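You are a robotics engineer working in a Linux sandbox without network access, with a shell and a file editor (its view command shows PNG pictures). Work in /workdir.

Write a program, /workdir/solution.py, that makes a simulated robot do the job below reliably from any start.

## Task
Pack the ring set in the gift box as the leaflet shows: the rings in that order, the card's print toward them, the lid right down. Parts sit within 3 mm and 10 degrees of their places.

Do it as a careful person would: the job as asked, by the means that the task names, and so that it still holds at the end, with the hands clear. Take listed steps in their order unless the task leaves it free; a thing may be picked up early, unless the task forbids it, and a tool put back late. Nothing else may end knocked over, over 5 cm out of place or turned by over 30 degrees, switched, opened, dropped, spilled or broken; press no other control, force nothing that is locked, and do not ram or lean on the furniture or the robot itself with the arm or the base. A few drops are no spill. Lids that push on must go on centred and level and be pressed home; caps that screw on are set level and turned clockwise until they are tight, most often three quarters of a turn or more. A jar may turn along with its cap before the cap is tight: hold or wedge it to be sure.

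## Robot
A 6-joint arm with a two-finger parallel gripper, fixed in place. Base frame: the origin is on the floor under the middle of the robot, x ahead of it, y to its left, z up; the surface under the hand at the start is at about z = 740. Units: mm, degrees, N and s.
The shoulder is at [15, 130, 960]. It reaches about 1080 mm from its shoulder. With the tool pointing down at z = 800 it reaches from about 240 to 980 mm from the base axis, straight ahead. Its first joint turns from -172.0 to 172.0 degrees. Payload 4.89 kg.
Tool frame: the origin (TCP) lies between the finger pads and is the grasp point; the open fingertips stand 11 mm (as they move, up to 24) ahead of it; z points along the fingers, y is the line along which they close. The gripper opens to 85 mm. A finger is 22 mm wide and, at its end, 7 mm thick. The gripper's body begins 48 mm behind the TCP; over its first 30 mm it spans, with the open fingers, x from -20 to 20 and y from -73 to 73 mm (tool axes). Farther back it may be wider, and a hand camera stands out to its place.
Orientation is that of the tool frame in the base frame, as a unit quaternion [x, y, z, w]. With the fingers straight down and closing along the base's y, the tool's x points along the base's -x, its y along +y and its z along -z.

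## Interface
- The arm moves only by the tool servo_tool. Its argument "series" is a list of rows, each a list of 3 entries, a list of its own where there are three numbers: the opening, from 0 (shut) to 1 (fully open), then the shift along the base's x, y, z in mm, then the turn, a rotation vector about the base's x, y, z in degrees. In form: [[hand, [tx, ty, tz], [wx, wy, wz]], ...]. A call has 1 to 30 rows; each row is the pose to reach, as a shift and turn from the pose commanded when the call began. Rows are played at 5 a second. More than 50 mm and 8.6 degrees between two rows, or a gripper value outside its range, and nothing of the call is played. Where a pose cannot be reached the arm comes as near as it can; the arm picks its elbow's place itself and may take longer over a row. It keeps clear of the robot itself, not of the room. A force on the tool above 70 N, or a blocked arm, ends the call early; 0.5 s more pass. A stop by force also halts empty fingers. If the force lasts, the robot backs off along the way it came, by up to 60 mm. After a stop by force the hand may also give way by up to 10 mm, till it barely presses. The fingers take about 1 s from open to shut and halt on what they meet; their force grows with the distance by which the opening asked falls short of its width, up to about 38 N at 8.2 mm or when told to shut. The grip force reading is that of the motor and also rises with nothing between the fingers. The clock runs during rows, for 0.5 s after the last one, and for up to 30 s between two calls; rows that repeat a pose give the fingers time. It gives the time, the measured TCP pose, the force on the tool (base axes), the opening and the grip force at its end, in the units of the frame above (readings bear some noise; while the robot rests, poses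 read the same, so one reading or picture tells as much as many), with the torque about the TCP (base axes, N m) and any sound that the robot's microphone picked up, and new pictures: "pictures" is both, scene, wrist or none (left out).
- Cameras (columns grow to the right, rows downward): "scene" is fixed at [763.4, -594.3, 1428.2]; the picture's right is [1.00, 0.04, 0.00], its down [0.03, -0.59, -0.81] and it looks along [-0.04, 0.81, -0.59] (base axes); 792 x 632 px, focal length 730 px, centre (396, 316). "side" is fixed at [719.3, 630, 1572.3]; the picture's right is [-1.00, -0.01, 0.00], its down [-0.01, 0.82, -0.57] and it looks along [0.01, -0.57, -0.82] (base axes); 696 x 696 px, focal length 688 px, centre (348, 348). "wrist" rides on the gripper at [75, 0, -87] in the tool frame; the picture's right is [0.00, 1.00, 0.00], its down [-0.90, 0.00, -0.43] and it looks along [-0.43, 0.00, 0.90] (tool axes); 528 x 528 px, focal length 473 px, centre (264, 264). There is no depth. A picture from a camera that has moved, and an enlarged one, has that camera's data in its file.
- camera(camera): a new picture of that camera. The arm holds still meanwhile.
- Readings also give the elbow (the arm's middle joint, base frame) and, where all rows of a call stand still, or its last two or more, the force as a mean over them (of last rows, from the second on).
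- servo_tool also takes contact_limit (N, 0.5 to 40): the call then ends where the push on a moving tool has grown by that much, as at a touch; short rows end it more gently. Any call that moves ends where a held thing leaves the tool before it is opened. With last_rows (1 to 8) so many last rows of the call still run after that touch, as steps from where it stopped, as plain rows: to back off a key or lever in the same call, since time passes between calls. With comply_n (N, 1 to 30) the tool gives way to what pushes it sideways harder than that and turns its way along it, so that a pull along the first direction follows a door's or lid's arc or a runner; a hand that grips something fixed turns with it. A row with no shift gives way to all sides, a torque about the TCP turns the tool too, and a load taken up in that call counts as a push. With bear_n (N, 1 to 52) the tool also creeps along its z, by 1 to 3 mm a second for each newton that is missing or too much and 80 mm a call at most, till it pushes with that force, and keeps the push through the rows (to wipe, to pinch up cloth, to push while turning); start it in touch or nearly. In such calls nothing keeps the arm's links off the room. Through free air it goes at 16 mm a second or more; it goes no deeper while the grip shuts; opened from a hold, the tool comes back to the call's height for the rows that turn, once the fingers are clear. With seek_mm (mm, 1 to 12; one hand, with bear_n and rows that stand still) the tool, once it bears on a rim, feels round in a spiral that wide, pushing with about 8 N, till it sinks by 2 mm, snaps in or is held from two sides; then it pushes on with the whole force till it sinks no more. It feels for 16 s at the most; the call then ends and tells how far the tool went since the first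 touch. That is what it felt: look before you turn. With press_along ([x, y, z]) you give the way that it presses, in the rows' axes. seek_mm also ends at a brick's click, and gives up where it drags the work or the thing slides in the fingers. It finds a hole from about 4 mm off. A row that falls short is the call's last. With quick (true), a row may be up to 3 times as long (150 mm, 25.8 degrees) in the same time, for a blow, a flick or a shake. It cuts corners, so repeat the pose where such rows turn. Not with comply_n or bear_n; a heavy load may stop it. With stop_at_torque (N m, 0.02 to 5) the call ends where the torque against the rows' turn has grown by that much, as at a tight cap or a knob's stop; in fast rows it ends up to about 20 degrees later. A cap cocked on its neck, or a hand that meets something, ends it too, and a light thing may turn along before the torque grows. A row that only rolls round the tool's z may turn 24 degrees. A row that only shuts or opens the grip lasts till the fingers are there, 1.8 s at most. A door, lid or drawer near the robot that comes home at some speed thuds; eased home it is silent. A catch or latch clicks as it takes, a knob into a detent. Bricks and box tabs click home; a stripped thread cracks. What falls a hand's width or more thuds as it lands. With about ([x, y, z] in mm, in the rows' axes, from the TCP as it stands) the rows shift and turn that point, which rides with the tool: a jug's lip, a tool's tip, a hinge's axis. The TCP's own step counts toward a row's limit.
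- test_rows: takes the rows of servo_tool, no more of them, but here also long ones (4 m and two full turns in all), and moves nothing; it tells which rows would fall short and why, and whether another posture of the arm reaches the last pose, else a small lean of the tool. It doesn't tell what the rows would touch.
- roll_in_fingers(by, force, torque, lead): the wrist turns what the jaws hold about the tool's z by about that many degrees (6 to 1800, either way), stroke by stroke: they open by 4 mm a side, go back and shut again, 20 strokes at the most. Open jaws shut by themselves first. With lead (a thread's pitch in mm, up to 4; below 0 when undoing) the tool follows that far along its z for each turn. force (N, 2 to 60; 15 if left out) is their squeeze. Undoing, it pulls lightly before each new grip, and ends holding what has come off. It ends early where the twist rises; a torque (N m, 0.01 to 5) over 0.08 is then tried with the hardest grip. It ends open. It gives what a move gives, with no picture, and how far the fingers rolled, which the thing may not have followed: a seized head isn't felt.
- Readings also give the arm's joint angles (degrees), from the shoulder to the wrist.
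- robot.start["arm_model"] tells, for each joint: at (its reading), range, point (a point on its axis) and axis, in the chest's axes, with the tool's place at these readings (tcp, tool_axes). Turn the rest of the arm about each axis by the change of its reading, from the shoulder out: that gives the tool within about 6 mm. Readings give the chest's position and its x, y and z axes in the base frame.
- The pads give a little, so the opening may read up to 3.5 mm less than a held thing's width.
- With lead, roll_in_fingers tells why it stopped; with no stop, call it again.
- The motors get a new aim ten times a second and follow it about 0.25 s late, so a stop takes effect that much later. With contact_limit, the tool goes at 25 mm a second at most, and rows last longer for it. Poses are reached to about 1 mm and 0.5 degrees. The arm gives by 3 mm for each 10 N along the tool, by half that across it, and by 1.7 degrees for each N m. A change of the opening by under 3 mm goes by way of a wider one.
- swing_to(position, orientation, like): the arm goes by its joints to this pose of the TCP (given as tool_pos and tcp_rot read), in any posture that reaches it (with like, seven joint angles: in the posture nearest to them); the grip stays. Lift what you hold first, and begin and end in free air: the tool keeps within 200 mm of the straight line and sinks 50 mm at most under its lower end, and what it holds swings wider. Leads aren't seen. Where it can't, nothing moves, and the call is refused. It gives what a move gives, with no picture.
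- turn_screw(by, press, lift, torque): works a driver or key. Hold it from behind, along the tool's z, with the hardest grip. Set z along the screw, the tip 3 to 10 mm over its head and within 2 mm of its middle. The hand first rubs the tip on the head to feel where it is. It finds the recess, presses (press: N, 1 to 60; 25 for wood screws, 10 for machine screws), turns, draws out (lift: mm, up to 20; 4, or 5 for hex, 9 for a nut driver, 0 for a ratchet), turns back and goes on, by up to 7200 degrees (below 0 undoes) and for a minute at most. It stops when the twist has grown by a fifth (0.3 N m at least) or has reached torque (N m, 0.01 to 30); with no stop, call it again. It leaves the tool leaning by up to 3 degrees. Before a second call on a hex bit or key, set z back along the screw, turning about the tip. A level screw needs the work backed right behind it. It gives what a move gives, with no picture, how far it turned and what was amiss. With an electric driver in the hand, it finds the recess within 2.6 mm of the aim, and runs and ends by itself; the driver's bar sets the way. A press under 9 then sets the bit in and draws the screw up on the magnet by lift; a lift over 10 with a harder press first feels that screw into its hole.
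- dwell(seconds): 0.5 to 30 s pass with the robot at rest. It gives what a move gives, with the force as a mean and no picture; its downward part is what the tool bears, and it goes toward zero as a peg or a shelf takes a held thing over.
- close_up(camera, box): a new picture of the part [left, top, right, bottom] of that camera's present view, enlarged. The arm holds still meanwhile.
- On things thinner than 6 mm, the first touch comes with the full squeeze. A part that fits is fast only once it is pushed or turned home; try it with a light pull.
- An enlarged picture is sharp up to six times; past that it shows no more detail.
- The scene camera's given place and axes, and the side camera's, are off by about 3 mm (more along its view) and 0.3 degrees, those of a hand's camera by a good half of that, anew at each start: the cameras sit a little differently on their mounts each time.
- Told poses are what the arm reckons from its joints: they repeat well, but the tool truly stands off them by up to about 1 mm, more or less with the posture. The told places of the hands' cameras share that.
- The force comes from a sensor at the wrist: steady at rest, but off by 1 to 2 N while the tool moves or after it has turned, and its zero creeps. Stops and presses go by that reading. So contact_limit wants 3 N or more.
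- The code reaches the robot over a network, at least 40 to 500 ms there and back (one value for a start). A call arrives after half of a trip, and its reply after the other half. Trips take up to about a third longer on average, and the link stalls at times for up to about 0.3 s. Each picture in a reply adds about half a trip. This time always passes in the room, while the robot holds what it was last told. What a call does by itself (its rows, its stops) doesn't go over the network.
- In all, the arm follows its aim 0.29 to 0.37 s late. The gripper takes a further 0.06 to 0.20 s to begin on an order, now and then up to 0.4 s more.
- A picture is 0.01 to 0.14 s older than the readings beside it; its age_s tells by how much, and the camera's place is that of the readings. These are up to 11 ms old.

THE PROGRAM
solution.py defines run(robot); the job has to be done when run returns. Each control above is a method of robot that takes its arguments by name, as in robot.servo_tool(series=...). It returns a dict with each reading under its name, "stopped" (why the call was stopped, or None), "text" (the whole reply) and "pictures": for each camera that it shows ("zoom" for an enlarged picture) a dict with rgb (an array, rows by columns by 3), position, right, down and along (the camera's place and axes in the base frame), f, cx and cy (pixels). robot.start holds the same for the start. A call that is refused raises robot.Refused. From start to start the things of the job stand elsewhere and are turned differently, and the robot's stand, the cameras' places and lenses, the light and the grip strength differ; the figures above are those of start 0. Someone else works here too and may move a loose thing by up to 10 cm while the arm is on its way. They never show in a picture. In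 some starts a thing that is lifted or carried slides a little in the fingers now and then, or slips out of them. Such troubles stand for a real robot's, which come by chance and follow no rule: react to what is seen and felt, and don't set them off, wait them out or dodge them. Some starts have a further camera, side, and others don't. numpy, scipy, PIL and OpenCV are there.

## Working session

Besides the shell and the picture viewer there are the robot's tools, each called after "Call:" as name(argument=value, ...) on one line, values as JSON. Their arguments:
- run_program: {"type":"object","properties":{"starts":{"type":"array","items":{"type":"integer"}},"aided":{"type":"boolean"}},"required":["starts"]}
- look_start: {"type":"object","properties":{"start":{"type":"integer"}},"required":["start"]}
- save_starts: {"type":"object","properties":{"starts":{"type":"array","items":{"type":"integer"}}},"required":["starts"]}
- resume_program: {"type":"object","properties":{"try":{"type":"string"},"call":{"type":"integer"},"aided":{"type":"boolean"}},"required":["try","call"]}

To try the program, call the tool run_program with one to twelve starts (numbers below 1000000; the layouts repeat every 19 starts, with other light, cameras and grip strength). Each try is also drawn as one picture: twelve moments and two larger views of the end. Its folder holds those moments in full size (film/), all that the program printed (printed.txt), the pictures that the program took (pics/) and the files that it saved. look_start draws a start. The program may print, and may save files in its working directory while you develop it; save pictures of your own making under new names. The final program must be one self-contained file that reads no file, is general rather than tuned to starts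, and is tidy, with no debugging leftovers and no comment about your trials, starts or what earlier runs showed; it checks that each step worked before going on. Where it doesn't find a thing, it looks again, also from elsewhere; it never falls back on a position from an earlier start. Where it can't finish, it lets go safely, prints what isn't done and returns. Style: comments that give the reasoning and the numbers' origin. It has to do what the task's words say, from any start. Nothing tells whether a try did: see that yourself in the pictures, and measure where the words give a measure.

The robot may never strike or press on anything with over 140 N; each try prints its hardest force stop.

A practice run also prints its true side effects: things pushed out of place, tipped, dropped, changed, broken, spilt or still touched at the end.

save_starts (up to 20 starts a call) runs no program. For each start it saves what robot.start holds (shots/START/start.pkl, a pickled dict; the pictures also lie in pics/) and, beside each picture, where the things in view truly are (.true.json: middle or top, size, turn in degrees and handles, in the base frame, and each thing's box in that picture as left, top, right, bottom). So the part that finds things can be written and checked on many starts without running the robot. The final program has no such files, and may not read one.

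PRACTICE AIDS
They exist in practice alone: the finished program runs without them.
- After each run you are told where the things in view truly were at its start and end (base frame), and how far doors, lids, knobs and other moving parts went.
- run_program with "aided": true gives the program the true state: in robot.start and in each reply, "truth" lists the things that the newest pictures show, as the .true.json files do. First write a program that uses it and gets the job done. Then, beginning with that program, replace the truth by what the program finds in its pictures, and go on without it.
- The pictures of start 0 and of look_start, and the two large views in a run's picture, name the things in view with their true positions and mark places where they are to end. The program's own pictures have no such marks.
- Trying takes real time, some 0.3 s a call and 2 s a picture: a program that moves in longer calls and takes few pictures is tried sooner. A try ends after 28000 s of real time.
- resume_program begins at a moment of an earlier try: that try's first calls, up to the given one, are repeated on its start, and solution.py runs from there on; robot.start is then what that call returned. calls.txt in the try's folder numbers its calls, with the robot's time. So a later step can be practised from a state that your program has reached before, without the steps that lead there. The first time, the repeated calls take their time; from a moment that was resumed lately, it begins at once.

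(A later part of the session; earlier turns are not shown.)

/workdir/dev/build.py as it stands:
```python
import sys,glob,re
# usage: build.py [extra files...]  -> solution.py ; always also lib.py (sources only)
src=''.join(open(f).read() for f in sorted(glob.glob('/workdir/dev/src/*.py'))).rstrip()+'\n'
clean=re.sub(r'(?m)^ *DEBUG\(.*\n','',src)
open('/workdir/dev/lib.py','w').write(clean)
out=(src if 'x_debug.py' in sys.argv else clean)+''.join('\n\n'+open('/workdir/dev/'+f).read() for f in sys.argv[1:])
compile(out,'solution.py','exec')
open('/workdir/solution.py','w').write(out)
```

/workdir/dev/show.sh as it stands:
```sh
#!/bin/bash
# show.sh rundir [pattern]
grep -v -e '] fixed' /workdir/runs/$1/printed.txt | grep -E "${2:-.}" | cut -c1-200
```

```bash
cd /workdir/dev; cp -r src /workdir/dev/src_v1; for s in 40 44 46 48; do echo == $s; ./show.sh 014_start$s 'Trying|Giving|lowered|pushed|settled|held|measure|NOTE' | grep -v 'as much' | sed -n '9,$p' | cut -c1-165; done
```

```text
== 40
[84 202s] held pad #13 0.95/3 at [902.5 111.  789.4] yaw -44.8 tilt 0.5 TRUE [902.0, 111.0, 790.0] -45.0 0 d [-0.17  0.09  0.49  0.74 -0.02  0.19]
[90 214s] settled 4 [ 0.17 -0.53 -0.  ] w 48.0 12.7 F [0.5, 0.5, -0.5]
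[91 219s] lowered pad [ 0.17 -0.43 -0.3   0.19 -0.41  0.1 ] w 48.0 13.1 F [-0.1, -0.3, 0.5]
[120 289s] held green #17 0.95/1 at [844.3  27.3 770.7] yaw -134.9 tilt 81.2 TRUE [844.0, 27.0, 771.0] 45.0 81 d [-0.06 -0.09 -0.3   0.11  0.18 -0.8 ]
[122 294s] settled 0 [-0.06  0.28  0.  ] w 20.7 13.2 F [-0.3, -0.1, 0.0]
[123 296s] lowered green [ 0.14  0.28 -0.38  0.14 -0.13 -0.01] w 20.7 13.6 F [0.0, -0.1, 0.6]
[142 339s] held green #20 0.88/1 at [846.2  25.4 779.8] yaw 164.9 tilt 0.4 TRUE [846.0, 25.0, 780.0] -15.0 0 d [ 0.01 -0.21 -0.44 -0.48 -0.12 -0.02]
[148 349s] settled 4 [ 0.36  0.55 -0.  ] w 20.7 12.9 F [0.3, -0.3, -0.2]
[149 352s] lowered green [ 0.36  0.45 -0.39  0.25 -0.32 -0.05] w 20.7 12.9 F [0.5, 0.3, 0.6]
[169 386s] held green #24 0.77/3 at [871.2 132.8 800.7] yaw 134.8 tilt 0.4 TRUE [871.0, 133.0, 801.0] -45.0 1 d [ 0.22 -0.03 -0.13 -0.54 -0.11 -0.31]
[175 398s] settled 4 [0.16 0.63 0.  ] w 11.1 12.5 F [0.1, 0.2, -0.7]
[176 402s] lowered green [ 0.26  0.43  0.36 -0.07 -0.09  0.11] w 11.1 13.2 F [-0.4, -0.4, 1.7]
[205 472s] held orange #28 0.89/1 at [847.   25.3 780.5] yaw 164.3 tilt 0.9 TRUE [846.0, 25.0, 782.0] -16.0 1 d [-0.1   0.2   0.05  0.15  0.68 -0.74]
[207 476s] settled 0 [-0.09  0.22  0.  ] w 20.7 13.4 F [-0.8, -0.3, 0.3]
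[208 478s] lowered orange [ 0.01 -0.18 -0.6   0.43 -0.16 -0.1 ] w 20.7 12.3 F [-0.8, 0.1, 3.3]
[229 517s] held orange #32 0.76/3 at [889.1 114.5 801.8] yaw 135.6 tilt 0.4 TRUE [889.0, 114.0, 802.0] -45.0 0 d [ 0.18  0.23  0.49  0.4  -0.12 -0.  ]
[235 529s] settled 4 [-0.64  0.26 -0.  ] w 10.8 12.0 F [0.2, 0.2, 0.2]
[236 534s] lowered orange [-0.54  0.36  0.25 -0.16 -0.15 -0.05] w 10.8 11.9 F [0.4, 0.1, 0.3]
[264 610s] held purple #36 0.94/1 at [847.9  29.3 770.9] yaw 164.9 tilt 81.3 TRUE [847.0, 29.0, 771.0] -15.0 81 d [-0.1  -0.26  0.45  0.76  0.22 -1.66]
[266 614s] settled 0 [ 0.02 -0.08  0.  ] w 21.3 12.8 F [0.3, 0.0, -0.2]
[267 616s] lowered purple [ 0.12 -0.28 -0.29 -0.05  0.02  0.28] w 21.3 12.9 F [-0.8, -0.1, 3.6]
[286 659s] held purple #39 0.96/1 at [846.4  25.6 780.1] yaw -164.9 tilt 0.4 TRUE [846.0, 26.0, 781.0] 15.0 0 d [-0.04 -0.19 -0.24 -0.44  0.11 -0.28]
[292 669s] settled 4 [ 0.28 -0.88 -0.  ] w 20.7 12.3 F [0.4, -0.3, 0.0]
[293 672s] lowered purple [ 0.28 -0.68 -0.24 -0.18 -0.14  0.06] w 20.7 13.3 F [0.3, 0.3, 0.8]
[313 706s] held purple #43 0.79/3 at [907.3  96.  801.2] yaw 135.5 tilt 0.3 TRUE [907.0, 96.0, 801.0] -45.0 0 d [-0.14  0.01  0.06 -0.23 -0.07 -0.07]
[315 712s] settled 0 [-0.15  0.25  0.  ] w 11.1 12.1 F [-0.4, 0.1, -0.4]
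[316 717s] lowered purple [ 0.45 -0.15  0.51 -0.21  0.06  0.02] w 11.1 12.6 F [0.3, 0.1, 1.3]
[349 786s] held teal #48 0.75/3 at [925.1  78.8 801.5] yaw -44.3 tilt 1.3 TRUE [925.0, 78.0, 802.0] -45.0 1 d [-0.5   0.12  0.17  1.1   0.54  0.27]
[355 799s] settled 4 [-0.13 -0.55 -0.  ] w 11.1 12.4 F [0.3, 0.6, 0.4]
[356 803s] lowered teal [-0.43 -0.35  0.35 -0.05 -0.02  0.06] w 11.1 12.7 F [-0.1, -1.0, 1.5]
[387 862s] held card #53 0.84/3 at [914.7 121.7 803.3] yaw -44.5 tilt 0.7 TRUE [914.0, 121.0, 804.0] -45.0 1 d [ 0.13 -0.1  -0.35 -0.3  -0.95  0.19]
[393 874s] settled 4 [-0.36  0.28 -0.  ] w 0.9 14.5 F [-0.8, -0.1, -0.2]
[394 878s] lowered card [-0.46  0.28 -0.12 -0.3   0.03  0.02] w 0.9 14.5 F [0.5, 0.6, 1.5]
[459 1028s] held lid #64 0.84/1 at [903.2 110.1 822.2] yaw -45.4 tilt 1.0 TRUE [903.0, 110.0, 823.0] -45.0 0 d [ 0.06  0.03 -0.4  -0.19 -0.52  0.43]
[465 1041s] settled 4 [-0.07 -0.01  0.  ] w 55.2 12.7 F [-0.1, -0.4, -0.1]
[466 1046s] lowered lid [ 0.03  0.39  0.32 -0.42 -0.17 -0.06] w 55.2 12.6 F [0.2, 0.6, 0.1]
== 44
[87 176s] settled 4 [ 0.33  0.71 -0.  ] w 48.0 18.8 F [0.2, -0.6, -0.2]
[88 180s] lowered pad [0.13 0.81 0.4  0.19 0.28 0.07] w 48.0 18.7 F [0.5, 0.1, -0.3]
[120 238s] held green #17 0.60/3 at [798.9 133.3 801. ] yaw -45.0 tilt 0.8 TRUE [800.0, 133.0, 801.0] -45.0 1 d [-0.09  0.16 -0.01  0.94  0.05 -0.51]
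[122 245s] settled 0 [-0.01  0.24  0.  ] w 11.1 17.3 F [1.0, -0.9, -0.4]
[123 249s] lowered green [ 0.29  0.34  0.53 -0.27  0.02 -0.43] w 11.1 17.7 F [-0.1, 1.2, 1.3]
[152 310s] held orange #21 0.93/1 at [774.1  25.9 780.5] yaw 44.8 tilt 0.0 TRUE [775.0, 25.0, 780.0] 45.0 0 d [-0.05 -0.14 -0.06  0.14  0.04 -0.14]
[154 314s] settled 0 [0.23 0.32 0.  ] w 20.7 18.1 F [-0.8, -0.6, 0.6]
[155 316s] lowered orange [ 0.03  0.42 -0.27 -0.11 -0.07 -0.21] w 20.7 18.0 F [0.3, 0.4, 0.6]
[175 348s] held orange #25 0.83/3 at [817.  116.3 801. ] yaw 134.9 tilt 7.4 TRUE [818.0, 116.0, 801.0] 135.0 7 d [ 0.11 -1.66  0.24 -7.52 -0.66 -0.11]
[180 350s] held orange #27 0.73/3 at [816.9 115.  800.7] yaw 134.6 tilt 0.3 TRUE [818.0, 115.0, 801.0] 135.0 1 d [ 0.02 -0.05  0.02  0.03 -0.16 -0.29]
[186 360s] settled 4 [-0.3   0.58 -0.  ] w 10.8 15.7 F [0.2, -0.5, 0.1]
[187 364s] lowered orange [ 0.1   0.38  0.12 -0.02  0.23  0.06] w 10.8 15.3 F [-0.9, 0.9, 1.0]
[220 425s] held purple #32 0.80/3 at [834.9  97.1 801. ] yaw -44.9 tilt 1.8 TRUE [836.0, 97.0, 801.0] 135.0 1 d [-0.04  0.34 -0.18  1.62  0.29  0.06]
[222 430s] settled 0 [ 0.25 -0.17 -0.  ] w 10.8 15.6 F [0.2, -0.9, -0.1]
[223 434s] lowered purple [ 0.15 -0.27  0.65 -0.08 -0.22  0.02] w 10.8 16.0 F [1.3, -0.1, 0.9]
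[251 490s] held teal #36 0.94/1 at [773.3  25.4 781. ] yaw 134.6 tilt 0.3 TRUE [774.0, 25.0, 781.0] -46.0 1 d [-0.02 -0.11  0.24 -0.29  0.17 -0.19]
[257 498s] settled 4 [-0.2  -0.56 -0.  ] w 20.7 18.7 F [-0.3, 0.4, -0.5]
[258 500s] lowered teal [-0.4  -0.36 -0.19 -0.03  0.13  0.04] w 20.7 18.2 F [-0.1, -0.2, 1.2]
[278 530s] held teal #40 0.78/3 at [852.5  78.8 800.8] yaw 134.7 tilt 0.2 TRUE [853.0, 79.0, 801.0] -46.0 1 d [-0.28  0.16 -0.22  0.32 -0.17 -0.37]
[284 540s] settled 4 [ 0.62 -0.02  0.  ] w 10.8 15.7 F [-0.2, 0.4, 0.4]
[285 544s] lowered teal [ 0.92 -0.12  0.71 -0.19  0.14  0.16] w 10.8 15.7 F [0.1, 0.5, 0.5]
[316 596s] held card #45 0.90/3 at [842.5 122.4 801.9] yaw -44.7 tilt 0.6 TRUE [843.0, 122.0, 802.0] -45.0 0 d [ 0.76 -0.17 -1.94 -0.46 -0.4   0.15]
[318 600s] settled 0 [ 0.21 -0.29  0.  ] w 0.9 24.3 F [-0.1, 0.4, 1.1]
[319 604s] lowered card [ 0.11  0.01  0.2  -0.18  0.05 -0.26] w 0.9 24.2 F [0.0, 0.1, 0.8]
   [376] NOTE stopped in row 8: the held thing left the tool; the commanded pose is  {}
Trying again: stopped in row 8: the held thing left the tool.
[391 757s] measure lid #55 0.85/2 at [970.3  76.7 768.1] yaw 67.5 tilt 8.9 TRUE [971.0, 76.0, 768.0] 67.0 9
[412 800s] held lid #59 0.81/2 at [831.3 111.  822.4] yaw 135.6 tilt 0.4 TRUE [832.0, 111.0, 823.0] 135.0 0 d [ 0.05  0.03 -0.06 -0.21 -0.2   0.8 ]
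[416 807s] settled 2 [-0.17 -0.06  0.  ] w 55.2 18.8 F [-0.1, 1.5, 0.0]
[417 811s] lowered lid [ 0.13 -0.06  0.14  0.18  0.15  0.2 ] w 55.2 18.7 F [-0.4, -0.9, 0.8]
== 46
[85 190s] settled 1 [-0.3   0.11 -0.  ] w 48.0 17.0 F [-0.4, -0.7, -0.2]
[86 194s] lowered pad [-0.2   0.61 -0.28 -0.14 -0.03  0.17] w 48.0 17.3 F [-0.4, 0.2, -0.1]
Trying again: the green ring is no longer where it was.
[130 296s] held green #18 0.90/1 at [669.5  -9.5 781.3] yaw 104.9 tilt 1.0 TRUE [669.0, -8.0, 780.0] 105.0 1 d [ 0.04 -0.52 -0.06 -1.14 -0.13  0.18]
[136 306s] settled 4 [ 0.88 -0.59  0.  ] w 20.9 16.9 F [-0.1, 0.4, -0.8]
[137 308s] lowered green [ 0.58 -0.39  0.05 -0.07 -0.12 -0.06] w 20.9 17.4 F [0.5, -0.8, 0.7]
[157 342s] held green #22 0.84/2 at [694.3  97.3 802. ] yaw 134.8 tilt 2.7 TRUE [693.0, 98.0, 801.0] 134.0 2 d [-0.22 -0.85 -0.42 -2.91  0.75 -0.19]
[163 353s] settled 4 [-0.81  0.21 -0.  ] w 10.8 16.1 F [-0.3, 0.4, -0.4]
[164 357s] lowered green [ 0.49 -0.39 -0.11  0.05 -0.23  0.13] w 10.8 16.8 F [-0.2, 0.3, 0.6]
[195 430s] held orange #26 0.94/1 at [668.7  -9.  781.3] yaw 16.0 tilt 0.9 TRUE [668.0, -9.0, 781.0] -163.0 1 d [ 0.12 -0.58  0.02  0.8  -0.31  1.02]
[201 440s] settled 4 [0.31 0.21 0.  ] w 21.1 16.7 F [-0.5, 0.6, -0.5]
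[202 442s] lowered orange [ 0.51  0.41 -0.47 -0.1  -0.04  0.03] w 21.1 16.8 F [0.3, 0.2, 0.6]
[222 477s] held orange #30 0.78/2 at [712.6  78.7 801.8] yaw -44.3 tilt 1.4 TRUE [712.0, 80.0, 802.0] 135.0 1 d [ 0.39 -0.34 -0.09 -1.49 -0.64  0.5 ]
[224 482s] settled 0 [ 0.11 -0.14 -0.  ] w 11.3 17.9 F [0.8, 0.4, 0.1]
[225 487s] lowered orange [ 0.41 -0.24 -0.21 -0.08  0.14  0.06] w 11.3 17.4 F [-0.2, -0.3, 0.1]
[257 548s] held purple #35 0.78/2 at [730.9  60.9 801.5] yaw 135.0 tilt 2.9 TRUE [730.0, 62.0, 801.0] -45.0 1 d [-1.31  0.44 -0.11  2.02  2.38 -0.58]
[261 556s] settled 2 [-0.15  0.39  0.  ] w 10.8 16.5 F [0.1, 0.3, -0.3]
[262 560s] lowered purple [-0.05  0.29 -0.28 -0.11 -0.14 -0.16] w 10.8 16.3 F [0.2, -0.2, 0.3]
[295 627s] held teal #40 0.71/3 at [748.1  43.5 802.1] yaw 134.5 tilt 0.4 TRUE [748.0, 44.0, 801.0] -45.0 1 d [ 0.11 -0.01  0.24 -0.18  0.12 -0.51]
[297 632s] settled 0 [-0.2  0.2  0. ] w 11.3 17.1 F [-0.1, 0.5, 0.2]
[298 637s] lowered teal [ 0.2   0.2   0.1   0.08 -0.11  0.19] w 11.3 17.4 F [0.0, -0.2, 0.4]
[331 703s] held card #45 0.78/3 at [738.   86.5 804.1] yaw -44.9 tilt 0.4 TRUE [737.0, 87.0, 803.0] -45.0 0 d [ 0.34  0.15 -0.39 -0.2  -0.71 -0.04]
[337 713s] settled 4 [ 0.36 -0.55  0.  ] w 0.7 21.7 F [-0.4, -0.4, -0.5]
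[338 717s] lowered card [ 0.36 -0.55  0.49 -0.41 -0.09 -0.  ] w 0.7 21.2 F [0.2, 0.9, 1.7]
[399 838s] held lid #56 0.63/2 at [726.8  75.2 823.7] yaw -44.6 tilt 0.7 TRUE [726.0, 76.0, 823.0] 136.0 1 d [ 0.17 -0.04 -1.01 -0.33  0.18 -0.14]
[401 844s] settled 0 [-0.25  0.17 -0.  ] w 54.7 17.6 F [-0.5, -0.5, -0.5]
[402 848s] lowered lid [-0.05  0.17 -0.29 -0.28 -0.06 -0.24] w 54.7 16.8 F [-0.2, 0.8, 0.8]
== 48
[86 184s] settled 4 [0.29 0.74 0.  ] w 47.9 17.8 F [0.0, 0.1, -0.7]
[87 188s] lowered pad [-0.21  0.74  0.26  0.19  0.06 -0.06] w 47.9 18.6 F [-0.2, -0.4, 1.5]
[117 241s] held green #17 0.77/3 at [799.7  61.2 801.4] yaw 133.9 tilt 0.6 TRUE [799.0, 62.0, 802.0] -46.0 0 d [-0.14 -0.14  0.54 -0.47 -0.76 -0.72]
[123 251s] settled 4 [ 0.24 -0.44 -0.  ] w 11.2 16.7 F [0.1, 0.1, -0.1]
[124 256s] lowered green [ 0.14 -0.64  0.48  0.1   0.16  0.31] w 11.2 16.5 F [-0.1, 0.1, 0.2]
[154 310s] held orange #22 0.84/3 at [817.5  44.  801.4] yaw -45.1 tilt 1.4 TRUE [817.0, 45.0, 802.0] 135.0 1 d [-0.44  0.43  0.82  1.51  0.35  0.1 ]
[160 320s] settled 4 [ 0.43 -0.17  0.  ] w 10.8 18.0 F [-0.3, 0.1, 0.4]
[161 325s] lowered orange [ 0.43 -0.27  0.53  0.17  0.03  0.13] w 10.8 17.6 F [0.3, -0.3, 1.0]
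[191 378s] held purple #27 0.78/3 at [835.7  24.6 801.1] yaw -44.7 tilt 0.8 TRUE [835.0, 26.0, 801.0] 135.0 1 d [ 0.49  0.06  0.37 -0.33 -0.7   0.79]
[193 383s] settled 0 [ 0.01 -0.07 -0.  ] w 10.8 17.7 F [-0.9, -0.4, -0.3]
[194 388s] lowered purple [ 0.31 -0.37  0.36  0.11  0.26  0.08] w 10.8 18.1 F [0.8, -0.1, 0.7]
[226 451s] held teal #32 0.83/3 at [853.5   7.1 801.2] yaw -45.0 tilt 1.6 TRUE [853.0, 8.0, 801.0] 135.0 1 d [-0.36  0.3  -0.35  1.12  0.54  0.67]
[232 461s] settled 4 [ 0.08 -0.25 -0.  ] w 10.8 17.7 F [0.1, 0.3, 0.6]
[233 466s] lowered teal [ 0.08 -0.45 -0.09 -0.15  0.    0.25] w 10.8 17.0 F [-0.8, -0.4, 0.8]
[266 527s] held card #37 0.73/3 at [843.5  50.9 803. ] yaw -45.0 tilt 0.1 TRUE [843.0, 52.0, 803.0] -45.0 0 d [ 0.05 -0.06 -0.45 -0.05 -0.41 -0.03]
[272 537s] settled 4 [ 0.03 -0.44 -0.  ] w 0.7 23.4 F [0.2, -0.2, -0.2]
[273 541s] lowered card [ 0.43 -0.64  0.29 -0.28 -0.14 -0.35] w 0.7 23.7 F [-0.2, -0.1, 1.6]
[334 662s] held lid #48 0.74/3 at [830.8  39.4 820.6] yaw 134.8 tilt 3.9 TRUE [830.0, 41.0, 821.0] 135.0 4 d [ 0.88 -0.11 -2.55 -0.25 -3.62  0.14]
[339 665s] held lid #50 0.68/3 at [832.3  38.8 823. ] yaw 134.8 tilt 0.4 TRUE [832.0, 40.0, 823.0] 135.0 0 d [ 0.15 -0.02  0.17 -0.15 -0.04  0.03]
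[345 676s] settled 4 [ 0.9  -0.92  0.  ] w 54.9 18.2 F [0.0, 0.0, -0.6]
[346 680s] lowered lid [ 0.5  -0.52  0.28  0.23 -0.03 -0.34] w 54.9 18.0 F [0.2, 0.1, 0.4]
```

```bash
cd /workdir/dev && python3 - <<'EOF'
s=open('x_debug.py').read()
s=s.replace("CAP=800\n","""CAP=800
import builtins
def print(*a):
    with open('log.txt','a') as f: builtins.print(*a,file=f)
    if str(a[0]).startswith(('Trying','Giving','Trace','The lid')): builtins.print(*a)
""")
open('x_debug.py','w').write(s)
EOF
cat > show.sh <<'EOF'
#!/bin/bash
f=/workdir/runs/$1/log.txt; [ -f $f ] || f=/workdir/runs/$1/printed.txt
grep -v -e '] fixed' $f | grep -E "${2:-.}" | cut -c1-${3:-170}
EOF
python3 build.py x_debug.py; df -h /workdir | tail -1; du -sh ../runs/014_start40
```

```text
/dev/vda        252G  5.2G   77G   7% /
160M	../runs/014_start40
```

Call:
run_program(starts=[39,41,43,45,47,49,50,51,52,53,54,55], aided=true)

```text
start 39: the program ran to its end; ended at 1122 s after 509 calls; force stops 0; side effects: none; picture: runs/015_start39/film.png
truly, at the start (base frame, mm): ring pad middle [660.0, 0.0, 760.0], turned -40.0 degrees; green stone ring middle [586.0, 29.0, 744.0], turned -166.0 degrees; orange stone ring middle [550.0, 140.0, 766.0], turned 122.0 degrees; purple stone ring middle [592.0, 68.0, 754.0], turned -98.0 degrees; teal stone ring middle [546.0, 273.0, 744.0], turned 65.0 degrees; care card middle [786.0, -63.0, 771.0], turned -45.0 degrees; clear lid middle [913.0, 57.0, 769.0], turned -89.0 degrees
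truly, at the end (base frame, mm): ring pad middle [762.0, 110.0, 767.0], turned -45.0 degrees; green stone ring middle [730.0, 132.0, 781.0], turned 134.0 degrees; orange stone ring middle [748.0, 114.0, 781.0], turned 135.0 degrees; purple stone ring middle [766.0, 97.0, 781.0], turned -45.0 degrees; teal stone ring middle [783.0, 78.0, 781.0], turned -45.0 degrees; care card middle [772.0, 121.0, 783.0], turned -45.0 degrees; clear lid middle [762.0, 110.0, 786.0], turned -45.0 degrees; blue gift box middle [761.0, 110.0, 760.0], turned -45.0 degrees; ring packing board middle [733.0, 82.0, 754.0], turned -45.0 degrees; pink stone ring middle [591.0, 132.0, 772.0], turned -45.0 degrees; ring set leaflet middle [934.0, 324.0, 873.0], turned -36.0 degrees
Trying again: the pad is no longer where it was.
The lid is in its place.

start 41: the program ran to its end; ended at 646 s after 360 calls; force stops 0; side effects: none; picture: runs/015_start41/film.png
truly, at the start (base frame, mm): ring pad middle [699.0, 185.0, 763.0], turned 5.0 degrees; green stone ring middle [617.0, -7.0, 766.0], turned 148.0 degrees; orange stone ring middle [537.0, 75.0, 766.0], turned 116.0 degrees; purple stone ring middle [668.0, -97.0, 754.0], turned 165.0 degrees; teal stone ring middle [590.0, 16.0, 766.0], turned 11.0 degrees; care card middle [821.0, -169.0, 771.0], turned -45.0 degrees; clear lid middle [901.0, -59.0, 770.0], turned -141.0 degrees; pink stone ring middle [626.0, 25.0, 772.0], turned -45.0 degrees; ring packing board middle [768.0, -24.0, 754.0], turned -45.0 degrees; blue gift box middle [796.0, 4.0, 760.0], turned -45.0 degrees
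truly, at the end (base frame, mm): ring pad middle [797.0, 5.0, 767.0], turned -45.0 degrees; green stone ring middle [765.0, 27.0, 781.0], turned 135.0 degrees; orange stone ring middle [782.0, 9.0, 781.0], turned 135.0 degrees; purple stone ring middle [801.0, -10.0, 781.0], turned 134.0 degrees; teal stone ring middle [818.0, -28.0, 781.0], turned -46.0 degrees; care card middle [808.0, 16.0, 783.0], turned -46.0 degrees; clear lid middle [797.0, 5.0, 786.0], turned 135.0 degrees; blue gift box middle [797.0, 4.0, 760.0], turned -45.0 degrees; ring packing board middle [768.0, -24.0, 754.0], turned -45.0 degrees; pink stone ring middle [627.0, 25.0, 772.0], turned -45.0 degrees; ring set leaflet middle [1011.0, 195.0, 873.0], turned -56.0 degrees
The lid is in its place.

start 43: the program ran to its end; ended at 766 s after 378 calls; force stops 0; side effects: none; picture: runs/015_start43/film.png
truly, at the start (base frame, mm): ring pad middle [742.0, 326.0, 758.0], turned 153.0 degrees; green stone ring middle [689.0, 174.0, 766.0], turned 86.0 degrees; orange stone ring middle [621.0, 236.0, 766.0], turned 177.0 degrees; purple stone ring middle [665.0, 51.0, 754.0], turned 102.0 degrees; teal stone ring middle [535.0, 115.0, 744.0], turned -18.0 degrees; care card middle [821.0, -28.0, 771.0], turned -45.0 degrees; clear lid middle [999.0, 39.0, 769.0], turned 51.0 degrees; pink stone ring middle [626.0, 167.0, 772.0], turned -45.0 degrees
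truly, at the end (base frame, mm): ring pad middle [797.0, 146.0, 767.0], turned -45.0 degrees; green stone ring middle [766.0, 168.0, 781.0], turned 135.0 degrees; orange stone ring middle [783.0, 149.0, 781.0], turned 134.0 degrees; purple stone ring middle [801.0, 132.0, 781.0], turned 135.0 degrees; teal stone ring middle [819.0, 113.0, 781.0], turned -46.0 degrees; care card middle [808.0, 156.0, 783.0], turned -45.0 degrees; clear lid middle [797.0, 146.0, 786.0], turned 135.0 degrees; blue gift box middle [797.0, 146.0, 760.0], turned -45.0 degrees; ring packing board middle [768.0, 117.0, 754.0], turned -45.0 degrees; pink stone ring middle [627.0, 167.0, 772.0], turned -45.0 degrees; ring set leaflet middle [989.0, 358.0, 873.0], turned -52.0 degrees
The lid is in its place.

start 45: the program ran to its end; ended at 737 s after 405 calls; force stops 0; side effects: none; picture: runs/015_start45/film.png
truly, at the start (base frame, mm): ring pad middle [795.0, -30.0, 763.0], turned 136.0 degrees; green stone ring middle [606.0, 22.0, 754.0], turned -95.0 degrees; orange stone ring middle [527.0, 164.0, 744.0], turned -39.0 degrees; purple stone ring middle [630.0, -12.0, 744.0], turned -49.0 degrees; teal stone ring middle [521.0, 98.0, 754.0], turned -116.0 degrees; care card middle [856.0, -134.0, 771.0], turned -45.0 degrees; clear lid middle [945.0, -28.0, 770.0], turned 137.0 degrees
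truly, at the end (base frame, mm): ring pad middle [833.0, 40.0, 767.0], turned -45.0 degrees; green stone ring middle [801.0, 62.0, 781.0], turned -45.0 degrees; orange stone ring middle [818.0, 44.0, 781.0], turned -46.0 degrees; purple stone ring middle [837.0, 26.0, 781.0], turned -45.0 degrees; teal stone ring middle [855.0, 8.0, 781.0], turned -45.0 degrees; care card middle [844.0, 52.0, 783.0], turned -45.0 degrees; clear lid middle [833.0, 40.0, 786.0], turned 135.0 degrees; blue gift box middle [832.0, 40.0, 760.0], turned -45.0 degrees; ring packing board middle [803.0, 11.0, 754.0], turned -45.0 degrees; ring set leaflet middle [991.0, 195.0, 873.0], turned -46.0 degrees; pink stone ring middle [662.0, 61.0, 772.0], turned -45.0 degrees
The lid is in its place.

start 47: the program ran to its end; ended at 1221 s after 537 calls; force stops 0; side effects: none; picture: runs/015_start47/film.png
truly, at the start (base frame, mm): ring pad middle [654.0, 238.0, 762.0], turned -144.0 degrees; green stone ring middle [486.0, 30.0, 754.0], turned -140.0 degrees; orange stone ring middle [403.0, 162.0, 744.0], turned 49.0 degrees; purple stone ring middle [532.0, 78.0, 766.0], turned -134.0 degrees; teal stone ring middle [525.0, 201.0, 766.0], turned -60.0 degrees; care card middle [715.0, -63.0, 771.0], turned -45.0 degrees; clear lid middle [849.0, -41.0, 770.0], turned 75.0 degrees; pink stone ring middle [520.0, 132.0, 772.0], turned -45.0 degrees
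truly, at the end (base frame, mm): ring pad middle [690.0, 110.0, 767.0], turned -45.0 degrees; green stone ring middle [658.0, 132.0, 781.0], turned -45.0 degrees; orange stone ring middle [677.0, 114.0, 781.0], turned -45.0 degrees; purple stone ring middle [543.0, 7.0, 751.0], turned 147.0 degrees; teal stone ring middle [525.0, 201.0, 766.0], turned -60.0 degrees; care card middle [715.0, -63.0, 771.0], turned -45.0 degrees; clear lid middle [849.0, -41.0, 770.0], turned 75.0 degrees; pink stone ring middle [520.0, 132.0, 772.0], turned -45.0 degrees; ring packing board middle [662.0, 82.0, 754.0], turned -45.0 degrees; blue gift box middle [690.0, 110.0, 760.0], turned -45.0 degrees; ring set leaflet middle [897.0, 278.0, 873.0], turned -48.0 degrees
Trying again: the orange ring is not in the fingers.
Trying again: the orange ring is not in the fingers.
Trying again: the orange ring is not in the fingers.
Trying again: stopped in row 8: the held thing left the tool.
Trying again: the fingers have no room at the purple ring.
Trying again: the fingers have no room at the purple ring.
Trying again: the fingers have no room at the purple ring.
Trying again: the fingers have no room at the purple ring.
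Trying again: the fingers have no room at the purple ring.
Trying again: the fingers have no room at the purple ring.
Trying again: the fingers have no room at the purple ring.
Trying again: the fingers have no room at the purple ring.
Trying again: the fingers have no room at the purple ring.
Trying again: the fingers have no room at the purple ring.
Trying again: the fingers have no room at the purple ring.
Trying again: the fingers have no room at the purple ring.
Trying again: the fingers have no room at the purple ring.
Giving up: the purple ring could not be put in its place. Not packed: purple ring, teal ring, card, lid.

start 49: the program ran to its end; ended at 1010 s after 493 calls; force stops 0; side effects: none; picture: runs/015_start49/film.png
truly, at the start (base frame, mm): ring pad middle [650.0, 269.0, 763.0], turned 77.0 degrees; green stone ring middle [556.0, 53.0, 754.0], turned -9.0 degrees; orange stone ring middle [547.0, 238.0, 744.0], turned -63.0 degrees; purple stone ring middle [618.0, 58.0, 766.0], turned 175.0 degrees; teal stone ring middle [569.0, 108.0, 766.0], turned 148.0 degrees; care card middle [821.0, -98.0, 771.0], turned -45.0 degrees; clear lid middle [918.0, 10.0, 770.0], turned 140.0 degrees; pink stone ring middle [626.0, 96.0, 772.0], turned -45.0 degrees; ring packing board middle [768.0, 47.0, 754.0], turned -45.0 degrees; blue gift box middle [796.0, 75.0, 760.0], turned -45.0 degrees
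truly, at the end (base frame, mm): ring pad middle [797.0, 75.0, 767.0], turned -45.0 degrees; green stone ring middle [765.0, 97.0, 781.0], turned -46.0 degrees; orange stone ring middle [784.0, 78.0, 781.0], turned -46.0 degrees; purple stone ring middle [802.0, 61.0, 781.0], turned 134.0 degrees; teal stone ring middle [819.0, 43.0, 781.0], turned 134.0 degrees; care card middle [809.0, 85.0, 783.0], turned -45.0 degrees; clear lid middle [797.0, 74.0, 786.0], turned 135.0 degrees; blue gift box middle [797.0, 75.0, 760.0], turned -45.0 degrees; ring packing board middle [768.0, 47.0, 754.0], turned -45.0 degrees; pink stone ring middle [627.0, 96.0, 772.0], turned -45.0 degrees; ring set leaflet middle [980.0, 287.0, 873.0], turned -46.0 degrees
Trying again: the pad is not in the fingers.
The lid is in its place.

start 50: the program ran to its end; ended at 875 s after 417 calls; force stops 0; side effects: none; picture: runs/015_start50/film.png
truly, at the start (base frame, mm): ring pad middle [586.0, 265.0, 763.0], turned 78.0 degrees; green stone ring middle [641.0, 130.0, 766.0], turned -12.0 degrees; orange stone ring middle [437.0, 170.0, 754.0], turned 164.0 degrees; purple stone ring middle [510.0, -23.0, 744.0], turned -77.0 degrees; teal stone ring middle [510.0, 49.0, 744.0], turned -174.0 degrees; care card middle [750.0, -98.0, 771.0], turned -45.0 degrees; clear lid middle [903.0, 12.0, 767.0], turned -11.0 degrees
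truly, at the end (base frame, mm): ring pad middle [726.0, 75.0, 767.0], turned -45.0 degrees; green stone ring middle [694.0, 97.0, 781.0], turned -46.0 degrees; orange stone ring middle [712.0, 78.0, 781.0], turned 134.0 degrees; purple stone ring middle [730.0, 61.0, 781.0], turned -45.0 degrees; teal stone ring middle [748.0, 43.0, 781.0], turned 134.0 degrees; care card middle [737.0, 86.0, 783.0], turned -45.0 degrees; clear lid middle [726.0, 75.0, 786.0], turned -45.0 degrees; blue gift box middle [726.0, 75.0, 760.0], turned -45.0 degrees; ring packing board middle [697.0, 47.0, 754.0], turned -45.0 degrees; pink stone ring middle [556.0, 96.0, 772.0], turned -45.0 degrees; ring set leaflet middle [901.0, 284.0, 873.0], turned -46.0 degrees
The lid is in its place.

start 51: the program ran to its end; ended at 721 s after 400 calls; force stops 0; side effects: none; picture: runs/015_start51/film.png
truly, at the start (base frame, mm): ring pad middle [672.0, 303.0, 761.0], turned 83.0 degrees; green stone ring middle [654.0, 49.0, 766.0], turned -172.0 degrees; orange stone ring middle [537.0, 141.0, 766.0], turned -172.0 degrees; purple stone ring middle [541.0, 42.0, 754.0], turned 58.0 degrees; teal stone ring middle [571.0, 209.0, 766.0], turned -169.0 degrees; care card middle [786.0, -63.0, 771.0], turned -45.0 degrees; clear lid middle [904.0, -5.0, 770.0], turned -50.0 degrees; pink stone ring middle [591.0, 132.0, 772.0], turned -45.0 degrees; ring packing board middle [733.0, 82.0, 754.0], turned -45.0 degrees; blue gift box middle [761.0, 110.0, 760.0], turned -45.0 degrees
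truly, at the end (base frame, mm): ring pad middle [762.0, 110.0, 767.0], turned -45.0 degrees; green stone ring middle [730.0, 132.0, 781.0], turned 135.0 degrees; orange stone ring middle [748.0, 115.0, 781.0], turned 135.0 degrees; purple stone ring middle [766.0, 96.0, 781.0], turned 135.0 degrees; teal stone ring middle [785.0, 78.0, 781.0], turned 135.0 degrees; care card middle [773.0, 122.0, 783.0], turned -45.0 degrees; clear lid middle [762.0, 110.0, 786.0], turned -45.0 degrees; blue gift box middle [762.0, 110.0, 760.0], turned -45.0 degrees; ring packing board middle [733.0, 82.0, 754.0], turned -45.0 degrees; pink stone ring middle [591.0, 132.0, 772.0], turned -45.0 degrees; ring set leaflet middle [954.0, 294.0, 873.0], turned -45.0 degrees
Trying again: stopped in row 18: the held thing left the tool.
Trying again: the pad is not in the fingers.
The lid is in its place.

start 52: the program ran to its end; ended at 835 s after 431 calls; force stops 0; side effects: none; picture: runs/015_start52/film.png
truly, at the start (base frame, mm): ring pad middle [665.0, 208.0, 763.0], turned -171.0 degrees; green stone ring middle [610.0, -70.0, 754.0], turned 81.0 degrees; orange stone ring middle [532.0, 38.0, 744.0], turned 121.0 degrees; purple stone ring middle [657.0, -161.0, 744.0], turned 150.0 degrees; teal stone ring middle [673.0, 102.0, 766.0], turned -172.0 degrees; care card middle [821.0, -169.0, 771.0], turned -45.0 degrees; clear lid middle [983.0, -159.0, 769.0], turned -152.0 degrees
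truly, at the end (base frame, mm): ring pad middle [797.0, 4.0, 767.0], turned -45.0 degrees; green stone ring middle [765.0, 25.0, 781.0], turned 134.0 degrees; orange stone ring middle [783.0, 7.0, 781.0], turned -46.0 degrees; purple stone ring middle [801.0, -10.0, 781.0], turned 134.0 degrees; teal stone ring middle [819.0, -28.0, 781.0], turned 135.0 degrees; care card middle [808.0, 15.0, 783.0], turned -45.0 degrees; clear lid middle [797.0, 3.0, 786.0], turned -45.0 degrees; blue gift box middle [797.0, 4.0, 760.0], turned -45.0 degrees; ring packing board middle [768.0, -24.0, 754.0], turned -45.0 degrees; pink stone ring middle [627.0, 25.0, 772.0], turned -45.0 degrees; ring set leaflet middle [983.0, 168.0, 873.0], turned -42.0 degrees
The lid is in its place.

start 53: the program ran to its end; ended at 686 s after 384 calls; force stops 0; side effects: none; picture: runs/015_start53/film.png
truly, at the start (base frame, mm): ring pad middle [626.0, 249.0, 763.0], turned 153.0 degrees; green stone ring middle [596.0, 87.0, 766.0], turned -87.0 degrees; orange stone ring middle [449.0, 204.0, 754.0], turned 179.0 degrees; purple stone ring middle [553.0, -18.0, 744.0], turned -180.0 degrees; teal stone ring middle [486.0, 128.0, 766.0], turned -9.0 degrees; care card middle [750.0, -98.0, 771.0], turned -45.0 degrees; clear lid middle [807.0, -29.0, 770.0], turned 80.0 degrees; pink stone ring middle [556.0, 96.0, 772.0], turned -45.0 degrees
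truly, at the end (base frame, mm): ring pad middle [726.0, 75.0, 767.0], turned -45.0 degrees; green stone ring middle [694.0, 98.0, 781.0], turned -45.0 degrees; orange stone ring middle [712.0, 79.0, 781.0], turned 135.0 degrees; purple stone ring middle [731.0, 61.0, 781.0], turned 135.0 degrees; teal stone ring middle [748.0, 44.0, 781.0], turned -45.0 degrees; care card middle [738.0, 86.0, 783.0], turned -44.0 degrees; clear lid middle [726.0, 75.0, 786.0], turned 135.0 degrees; blue gift box middle [726.0, 75.0, 760.0], turned -45.0 degrees; ring packing board middle [697.0, 47.0, 754.0], turned -45.0 degrees; ring set leaflet middle [890.0, 221.0, 873.0], turned -43.0 degrees; pink stone ring middle [556.0, 96.0, 772.0], turned -45.0 degrees
The lid is in its place.

start 54: the program ran to its end; ended at 834 s after 411 calls; force stops 0; side effects: none; picture: runs/015_start54/film.png
truly, at the start (base frame, mm): ring pad middle [499.0, 249.0, 758.0], turned 15.0 degrees; green stone ring middle [633.0, 40.0, 754.0], turned 165.0 degrees; orange stone ring middle [534.0, 189.0, 744.0], turned 122.0 degrees; purple stone ring middle [704.0, 77.0, 766.0], turned 149.0 degrees; teal stone ring middle [568.0, 141.0, 744.0], turned -62.0 degrees; care card middle [821.0, -28.0, 771.0], turned -45.0 degrees; clear lid middle [863.0, 40.0, 770.0], turned -148.0 degrees; pink stone ring middle [626.0, 167.0, 772.0], turned -45.0 degrees
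truly, at the end (base frame, mm): ring pad middle [797.0, 146.0, 767.0], turned -45.0 degrees; green stone ring middle [765.0, 168.0, 781.0], turned 135.0 degrees; orange stone ring middle [783.0, 150.0, 781.0], turned -45.0 degrees; purple stone ring middle [801.0, 132.0, 781.0], turned 135.0 degrees; teal stone ring middle [819.0, 114.0, 781.0], turned -44.0 degrees; care card middle [809.0, 158.0, 783.0], turned -45.0 degrees; clear lid middle [797.0, 146.0, 786.0], turned 135.0 degrees; blue gift box middle [797.0, 146.0, 760.0], turned -45.0 degrees; ring packing board middle [768.0, 117.0, 754.0], turned -45.0 degrees; ring set leaflet middle [958.0, 330.0, 873.0], turned -31.0 degrees; pink stone ring middle [627.0, 167.0, 772.0], turned -45.0 degrees
Trying again: the card is no longer where it was.
The lid is in its place.

start 55: the program ran to its end; ended at 820 s after 446 calls; force stops 0; side effects: none; picture: runs/015_start55/film.png
truly, at the start (base frame, mm): ring pad middle [623.0, 271.0, 763.0], turned -132.0 degrees; green stone ring middle [642.0, 140.0, 766.0], turned 49.0 degrees; orange stone ring middle [447.0, 111.0, 744.0], turned 79.0 degrees; purple stone ring middle [546.0, 48.0, 744.0], turned 24.0 degrees; teal stone ring middle [509.0, 256.0, 744.0], turned 117.0 degrees; care card middle [786.0, -63.0, 771.0], turned -45.0 degrees; clear lid middle [863.0, 33.0, 770.0], turned -108.0 degrees; pink stone ring middle [591.0, 132.0, 772.0], turned -45.0 degrees; ring packing board middle [733.0, 82.0, 754.0], turned -45.0 degrees; blue gift box middle [761.0, 110.0, 760.0], turned -45.0 degrees
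truly, at the end (base frame, mm): ring pad middle [761.0, 111.0, 767.0], turned -45.0 degrees; green stone ring middle [729.0, 133.0, 781.0], turned 135.0 degrees; orange stone ring middle [747.0, 115.0, 781.0], turned 135.0 degrees; purple stone ring middle [765.0, 97.0, 781.0], turned -45.0 degrees; teal stone ring middle [783.0, 79.0, 781.0], turned 135.0 degrees; care card middle [772.0, 122.0, 783.0], turned -45.0 degrees; clear lid middle [762.0, 111.0, 786.0], turned -45.0 degrees; blue gift box middle [761.0, 110.0, 760.0], turned -45.0 degrees; ring packing board middle [733.0, 82.0, 754.0], turned -45.0 degrees; pink stone ring middle [591.0, 132.0, 772.0], turned -45.0 degrees; ring set leaflet middle [906.0, 256.0, 873.0], turned -46.0 degrees
Trying again: the card is no longer where it was.
The lid is in its place.
```

```bash
cd /workdir/dev; ./show.sh 015_start47 'orange|purple|Trying|NOTE' | grep -v -e 'as much' -e '] home' | sed -n 3,60p
```

```text
[45 99s] measure orange #3 0.93/2 at [403.6 163.4 743.9] yaw 48.7 tilt 80.7 TRUE [403.0, 162.0, 744.0] 49.0 81
[45 99s] stock purple w 85.3 0.0 F [9.3, 4.6, -2.1]
[49 108s] measure purple #4 0.92/2 at [532.6  80.  765.5] yaw -134.1 tilt 0.1 TRUE [532.0, 78.0, 766.0] -134.0 0
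[142 311s] expect orange #19 0.92/2 at [403.5 163.8 743.5] yaw 48.8 tilt 81.3 TRUE [403.0, 162.0, 744.0] 49.0 81 d [ 0.21 -0.36 -0.33  0.57  0.06  0.18]
[142 311s] plan orange inf
[142 311s] plan orange inf
[142 311s] plan orange 32 w 27.4 spare 9 cost 30 slants 0 0 goal [633.57  27.4  755.01]
[145 318s] last orange #20 0.91/1 at [403.6 163.7 743.3] yaw 48.8 tilt 81.3 TRUE [403.0, 162.0, 744.0] 49.0 81 d [-0.06 -0.2   0.04 -0.   -0.   -0.  ]
[148 324s] gripped orange w 23.2 6.4 F [1.5, -2.1, 7.9]
Trying again: the orange ring is not in the fingers.
[157 342s] stock orange w 85.3 0.1 F [-1.2, -1.6, -0.1]
[161 353s] measure orange #21 0.93/2 at [402.1 166.5 743.1] yaw 51.3 tilt 81.1 TRUE [402.0, 165.0, 744.0] 51.0 81
[169 374s] expect orange #23 0.96/2 at [402.  166.1 743.9] yaw 51.2 tilt 80.9 TRUE [402.0, 165.0, 744.0] 51.0 81 d [-0.26  0.74  0.33 -0.23 -0.05 -0.55]
[169 374s] plan orange inf
[169 374s] plan orange inf
[169 374s] plan orange 32 w 27.4 spare 9 cost 30 slants 0 0 goal [633.57  27.4  755.01]
[172 382s] last orange #24 0.92/1 at [402.1 166.  743.7] yaw 51.2 tilt 80.9 TRUE [402.0, 165.0, 744.0] 51.0 81 d [-0.08 -0.19  0.07 -0.    0.    0.  ]
[175 388s] gripped orange w 24.8 11.1 F [-0.4, -0.2, 9.6]
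   [176] NOTE stopped in row 4: the held thing left the tool; the commanded pose is  {}
Trying again: the orange ring is not in the fingers.
[185 407s] stock orange w 84.8 0.1 F [-1.9, -1.2, -0.6]
[189 418s] measure orange #25 0.92/2 at [399.1 168.  743.9] yaw 48.7 tilt 80.6 TRUE [399.0, 166.0, 744.0] 49.0 81
[193 426s] expect orange #26 0.93/2 at [399.2 168.  743.9] yaw 48.8 tilt 80.4 TRUE [399.0, 166.0, 744.0] 49.0 81 d [ 0.07 -0.02  0.1  -0.22  0.03 -0.02]
[193 426s] plan orange inf
[193 426s] plan orange inf
[193 426s] plan orange 33 w 27.4 spare 9 cost 30 slants 1 0 goal [633.57  27.4  755.01]
[196 435s] last orange #27 0.92/1 at [399.1 167.9 743.8] yaw 48.8 tilt 80.4 TRUE [399.0, 166.0, 744.0] 49.0 81 d [-0.13 -0.15 -0.05 -0.   -0.    0.  ]
[199 441s] gripped orange w 23.2 5.1 F [-1.0, -2.3, 6.5]
Trying again: the orange ring is not in the fingers.
[208 459s] stock orange w 85.3 0.0 F [-1.9, -1.1, -1.2]
[212 469s] measure orange #28 0.92/2 at [398.3 169.3 743.4] yaw 48.8 tilt 81.0 TRUE [398.0, 168.0, 744.0] 49.0 81
[216 478s] expect orange #29 0.93/2 at [398.5 169.2 743.5] yaw 48.8 tilt 80.8 TRUE [398.0, 168.0, 744.0] 49.0 81 d [ 0.04  0.01  0.27 -0.21  0.01 -0.1 ]
[216 478s] plan orange inf
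[216 478s] plan orange inf
[216 478s] plan orange 33 w 27.4 spare 9 cost 30 slants 0 0 goal [633.57  27.4  755.01]
[219 487s] last orange #30 0.93/1 at [398.6 169.3 743.5] yaw 48.8 tilt 80.8 TRUE [398.0, 168.0, 744.0] 49.0 81 d [ 0.1  -0.01 -0.04 -0.   -0.   -0.  ]
[222 494s] gripped orange w 27.2 19.7 F [0.1, -0.2, 0.2]
[225 500s] held orange #31 0.91/1 at [634.9  24.4 770.3] yaw 15.7 tilt 81.0 TRUE [634.0, 23.0, 771.0] 15.0 81 d [ 0.47 -0.03  0.16  0.01  0.35  0.88]
[228 506s] lowered orange [-0.43 -0.08 -0.34 -0.34 -0.05  0.35] w 27.2 20.2 F [-0.5, -0.2, 0.5]
[236 520s] expect orange #32 0.97/2 at [634.   24.3 755.1] yaw 15.0 tilt 80.5 TRUE [634.0, 23.0, 756.0] 15.0 81 d [ 0.09 -0.05 -0.19 -0.16 -0.51  0.49]
[236 520s] plan orange inf
[236 520s] plan orange 61 w 20.8 spare 9 cost 21 slants 51 30 goal [633.57  27.4  761.76]
[241 536s] last orange #33 0.93/1 at [634.2  23.9 754.7] yaw 15.0 tilt 80.5 TRUE [634.0, 23.0, 756.0] 15.0 81 d [ 0.12 -0.47  0.38 -0.   -0.   -0.  ]
[244 543s] gripped orange w 20.9 19.3 F [0.5, -0.4, -0.2]
[248 552s] held orange #34 0.91/1 at [633.2  27.7 779.9] yaw 14.8 tilt 1.8 TRUE [633.0, 26.0, 781.0] 15.0 2 d [-0.01 -0.38 -0.23  1.69 -0.11  0.  ]
[255 563s] lowered orange [ 0.26  0.46 -0.02  0.24  0.23 -0.29] w 20.9 19.5 F [0.1, 0.7, 0.1]
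[263 579s] expect orange #35 0.91/2 at [633.7  27.9 765. ] yaw 14.8 tilt 0.2 TRUE [633.0, 26.0, 766.0] 15.0 0 d [ 0.03 -0.01  0.17 -0.35 -0.39  0.06]
[263 579s] plan orange 4 w 11 spare 9 cost 0 slants 0 0 goal [676.12 115.95 776.9 ]
[266 585s] last orange #36 0.87/1 at [633.8  28.  765. ] yaw 14.8 tilt 0.2 TRUE [633.0, 26.0, 766.0] 15.0 0 d [ 0.16  0.08  0.03  0.    0.   -0.  ]
[269 592s] gripped orange w 11.2 19.8 F [-0.1, -0.3, -0.6]
[275 598s] held orange #38 0.72/2 at [676.  116.  801.9] yaw -44.7 tilt 1.3 TRUE [676.0, 114.0, 802.0] -45.0 1 d [-0.43  0.17  0.39  0.63  1.   -0.33]
[278 608s] lowered orange [ 0.15  0.08 -0.18 -0.06  0.02 -0.3 ] w 11.2 20.1 F [0.5, 0.7, 0.3]
[286 623s] expect orange #39 0.87/2 at [676.5 116.  780. ] yaw -44.3 tilt 0.9 TRUE [677.0, 114.0, 781.0] -45.0 0 d [ 0.26  0.4   0.08 -0.5   0.71  0.48]
The orange ring is in its place.
[298 654s] expect purple #40 0.89/2 at [532.8  80.  765.3] yaw -134.0 tilt 0.2 TRUE [532.0, 78.0, 766.0] -134.0 0 d [-0.18  0.09 -0.17 -0.06  0.13  0.09]
[298 654s] plan purple 5 w 11 spare 9 cost 0 slants 0 0 goal [694.31  98.08 776.9 ]
[301 659s] last purple #41 0.86/1 at [532.7  80.1 765.3] yaw -134.0 tilt 0.2 TRUE [532.0, 78.0, 766.0] -134.0 0 d [ 0.02 -0.09 -0.    0.    0.   -0.  ]
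[304 666s] gripped purple w 10.8 19.7 F [-0.4, 0.0, -0.6]
```

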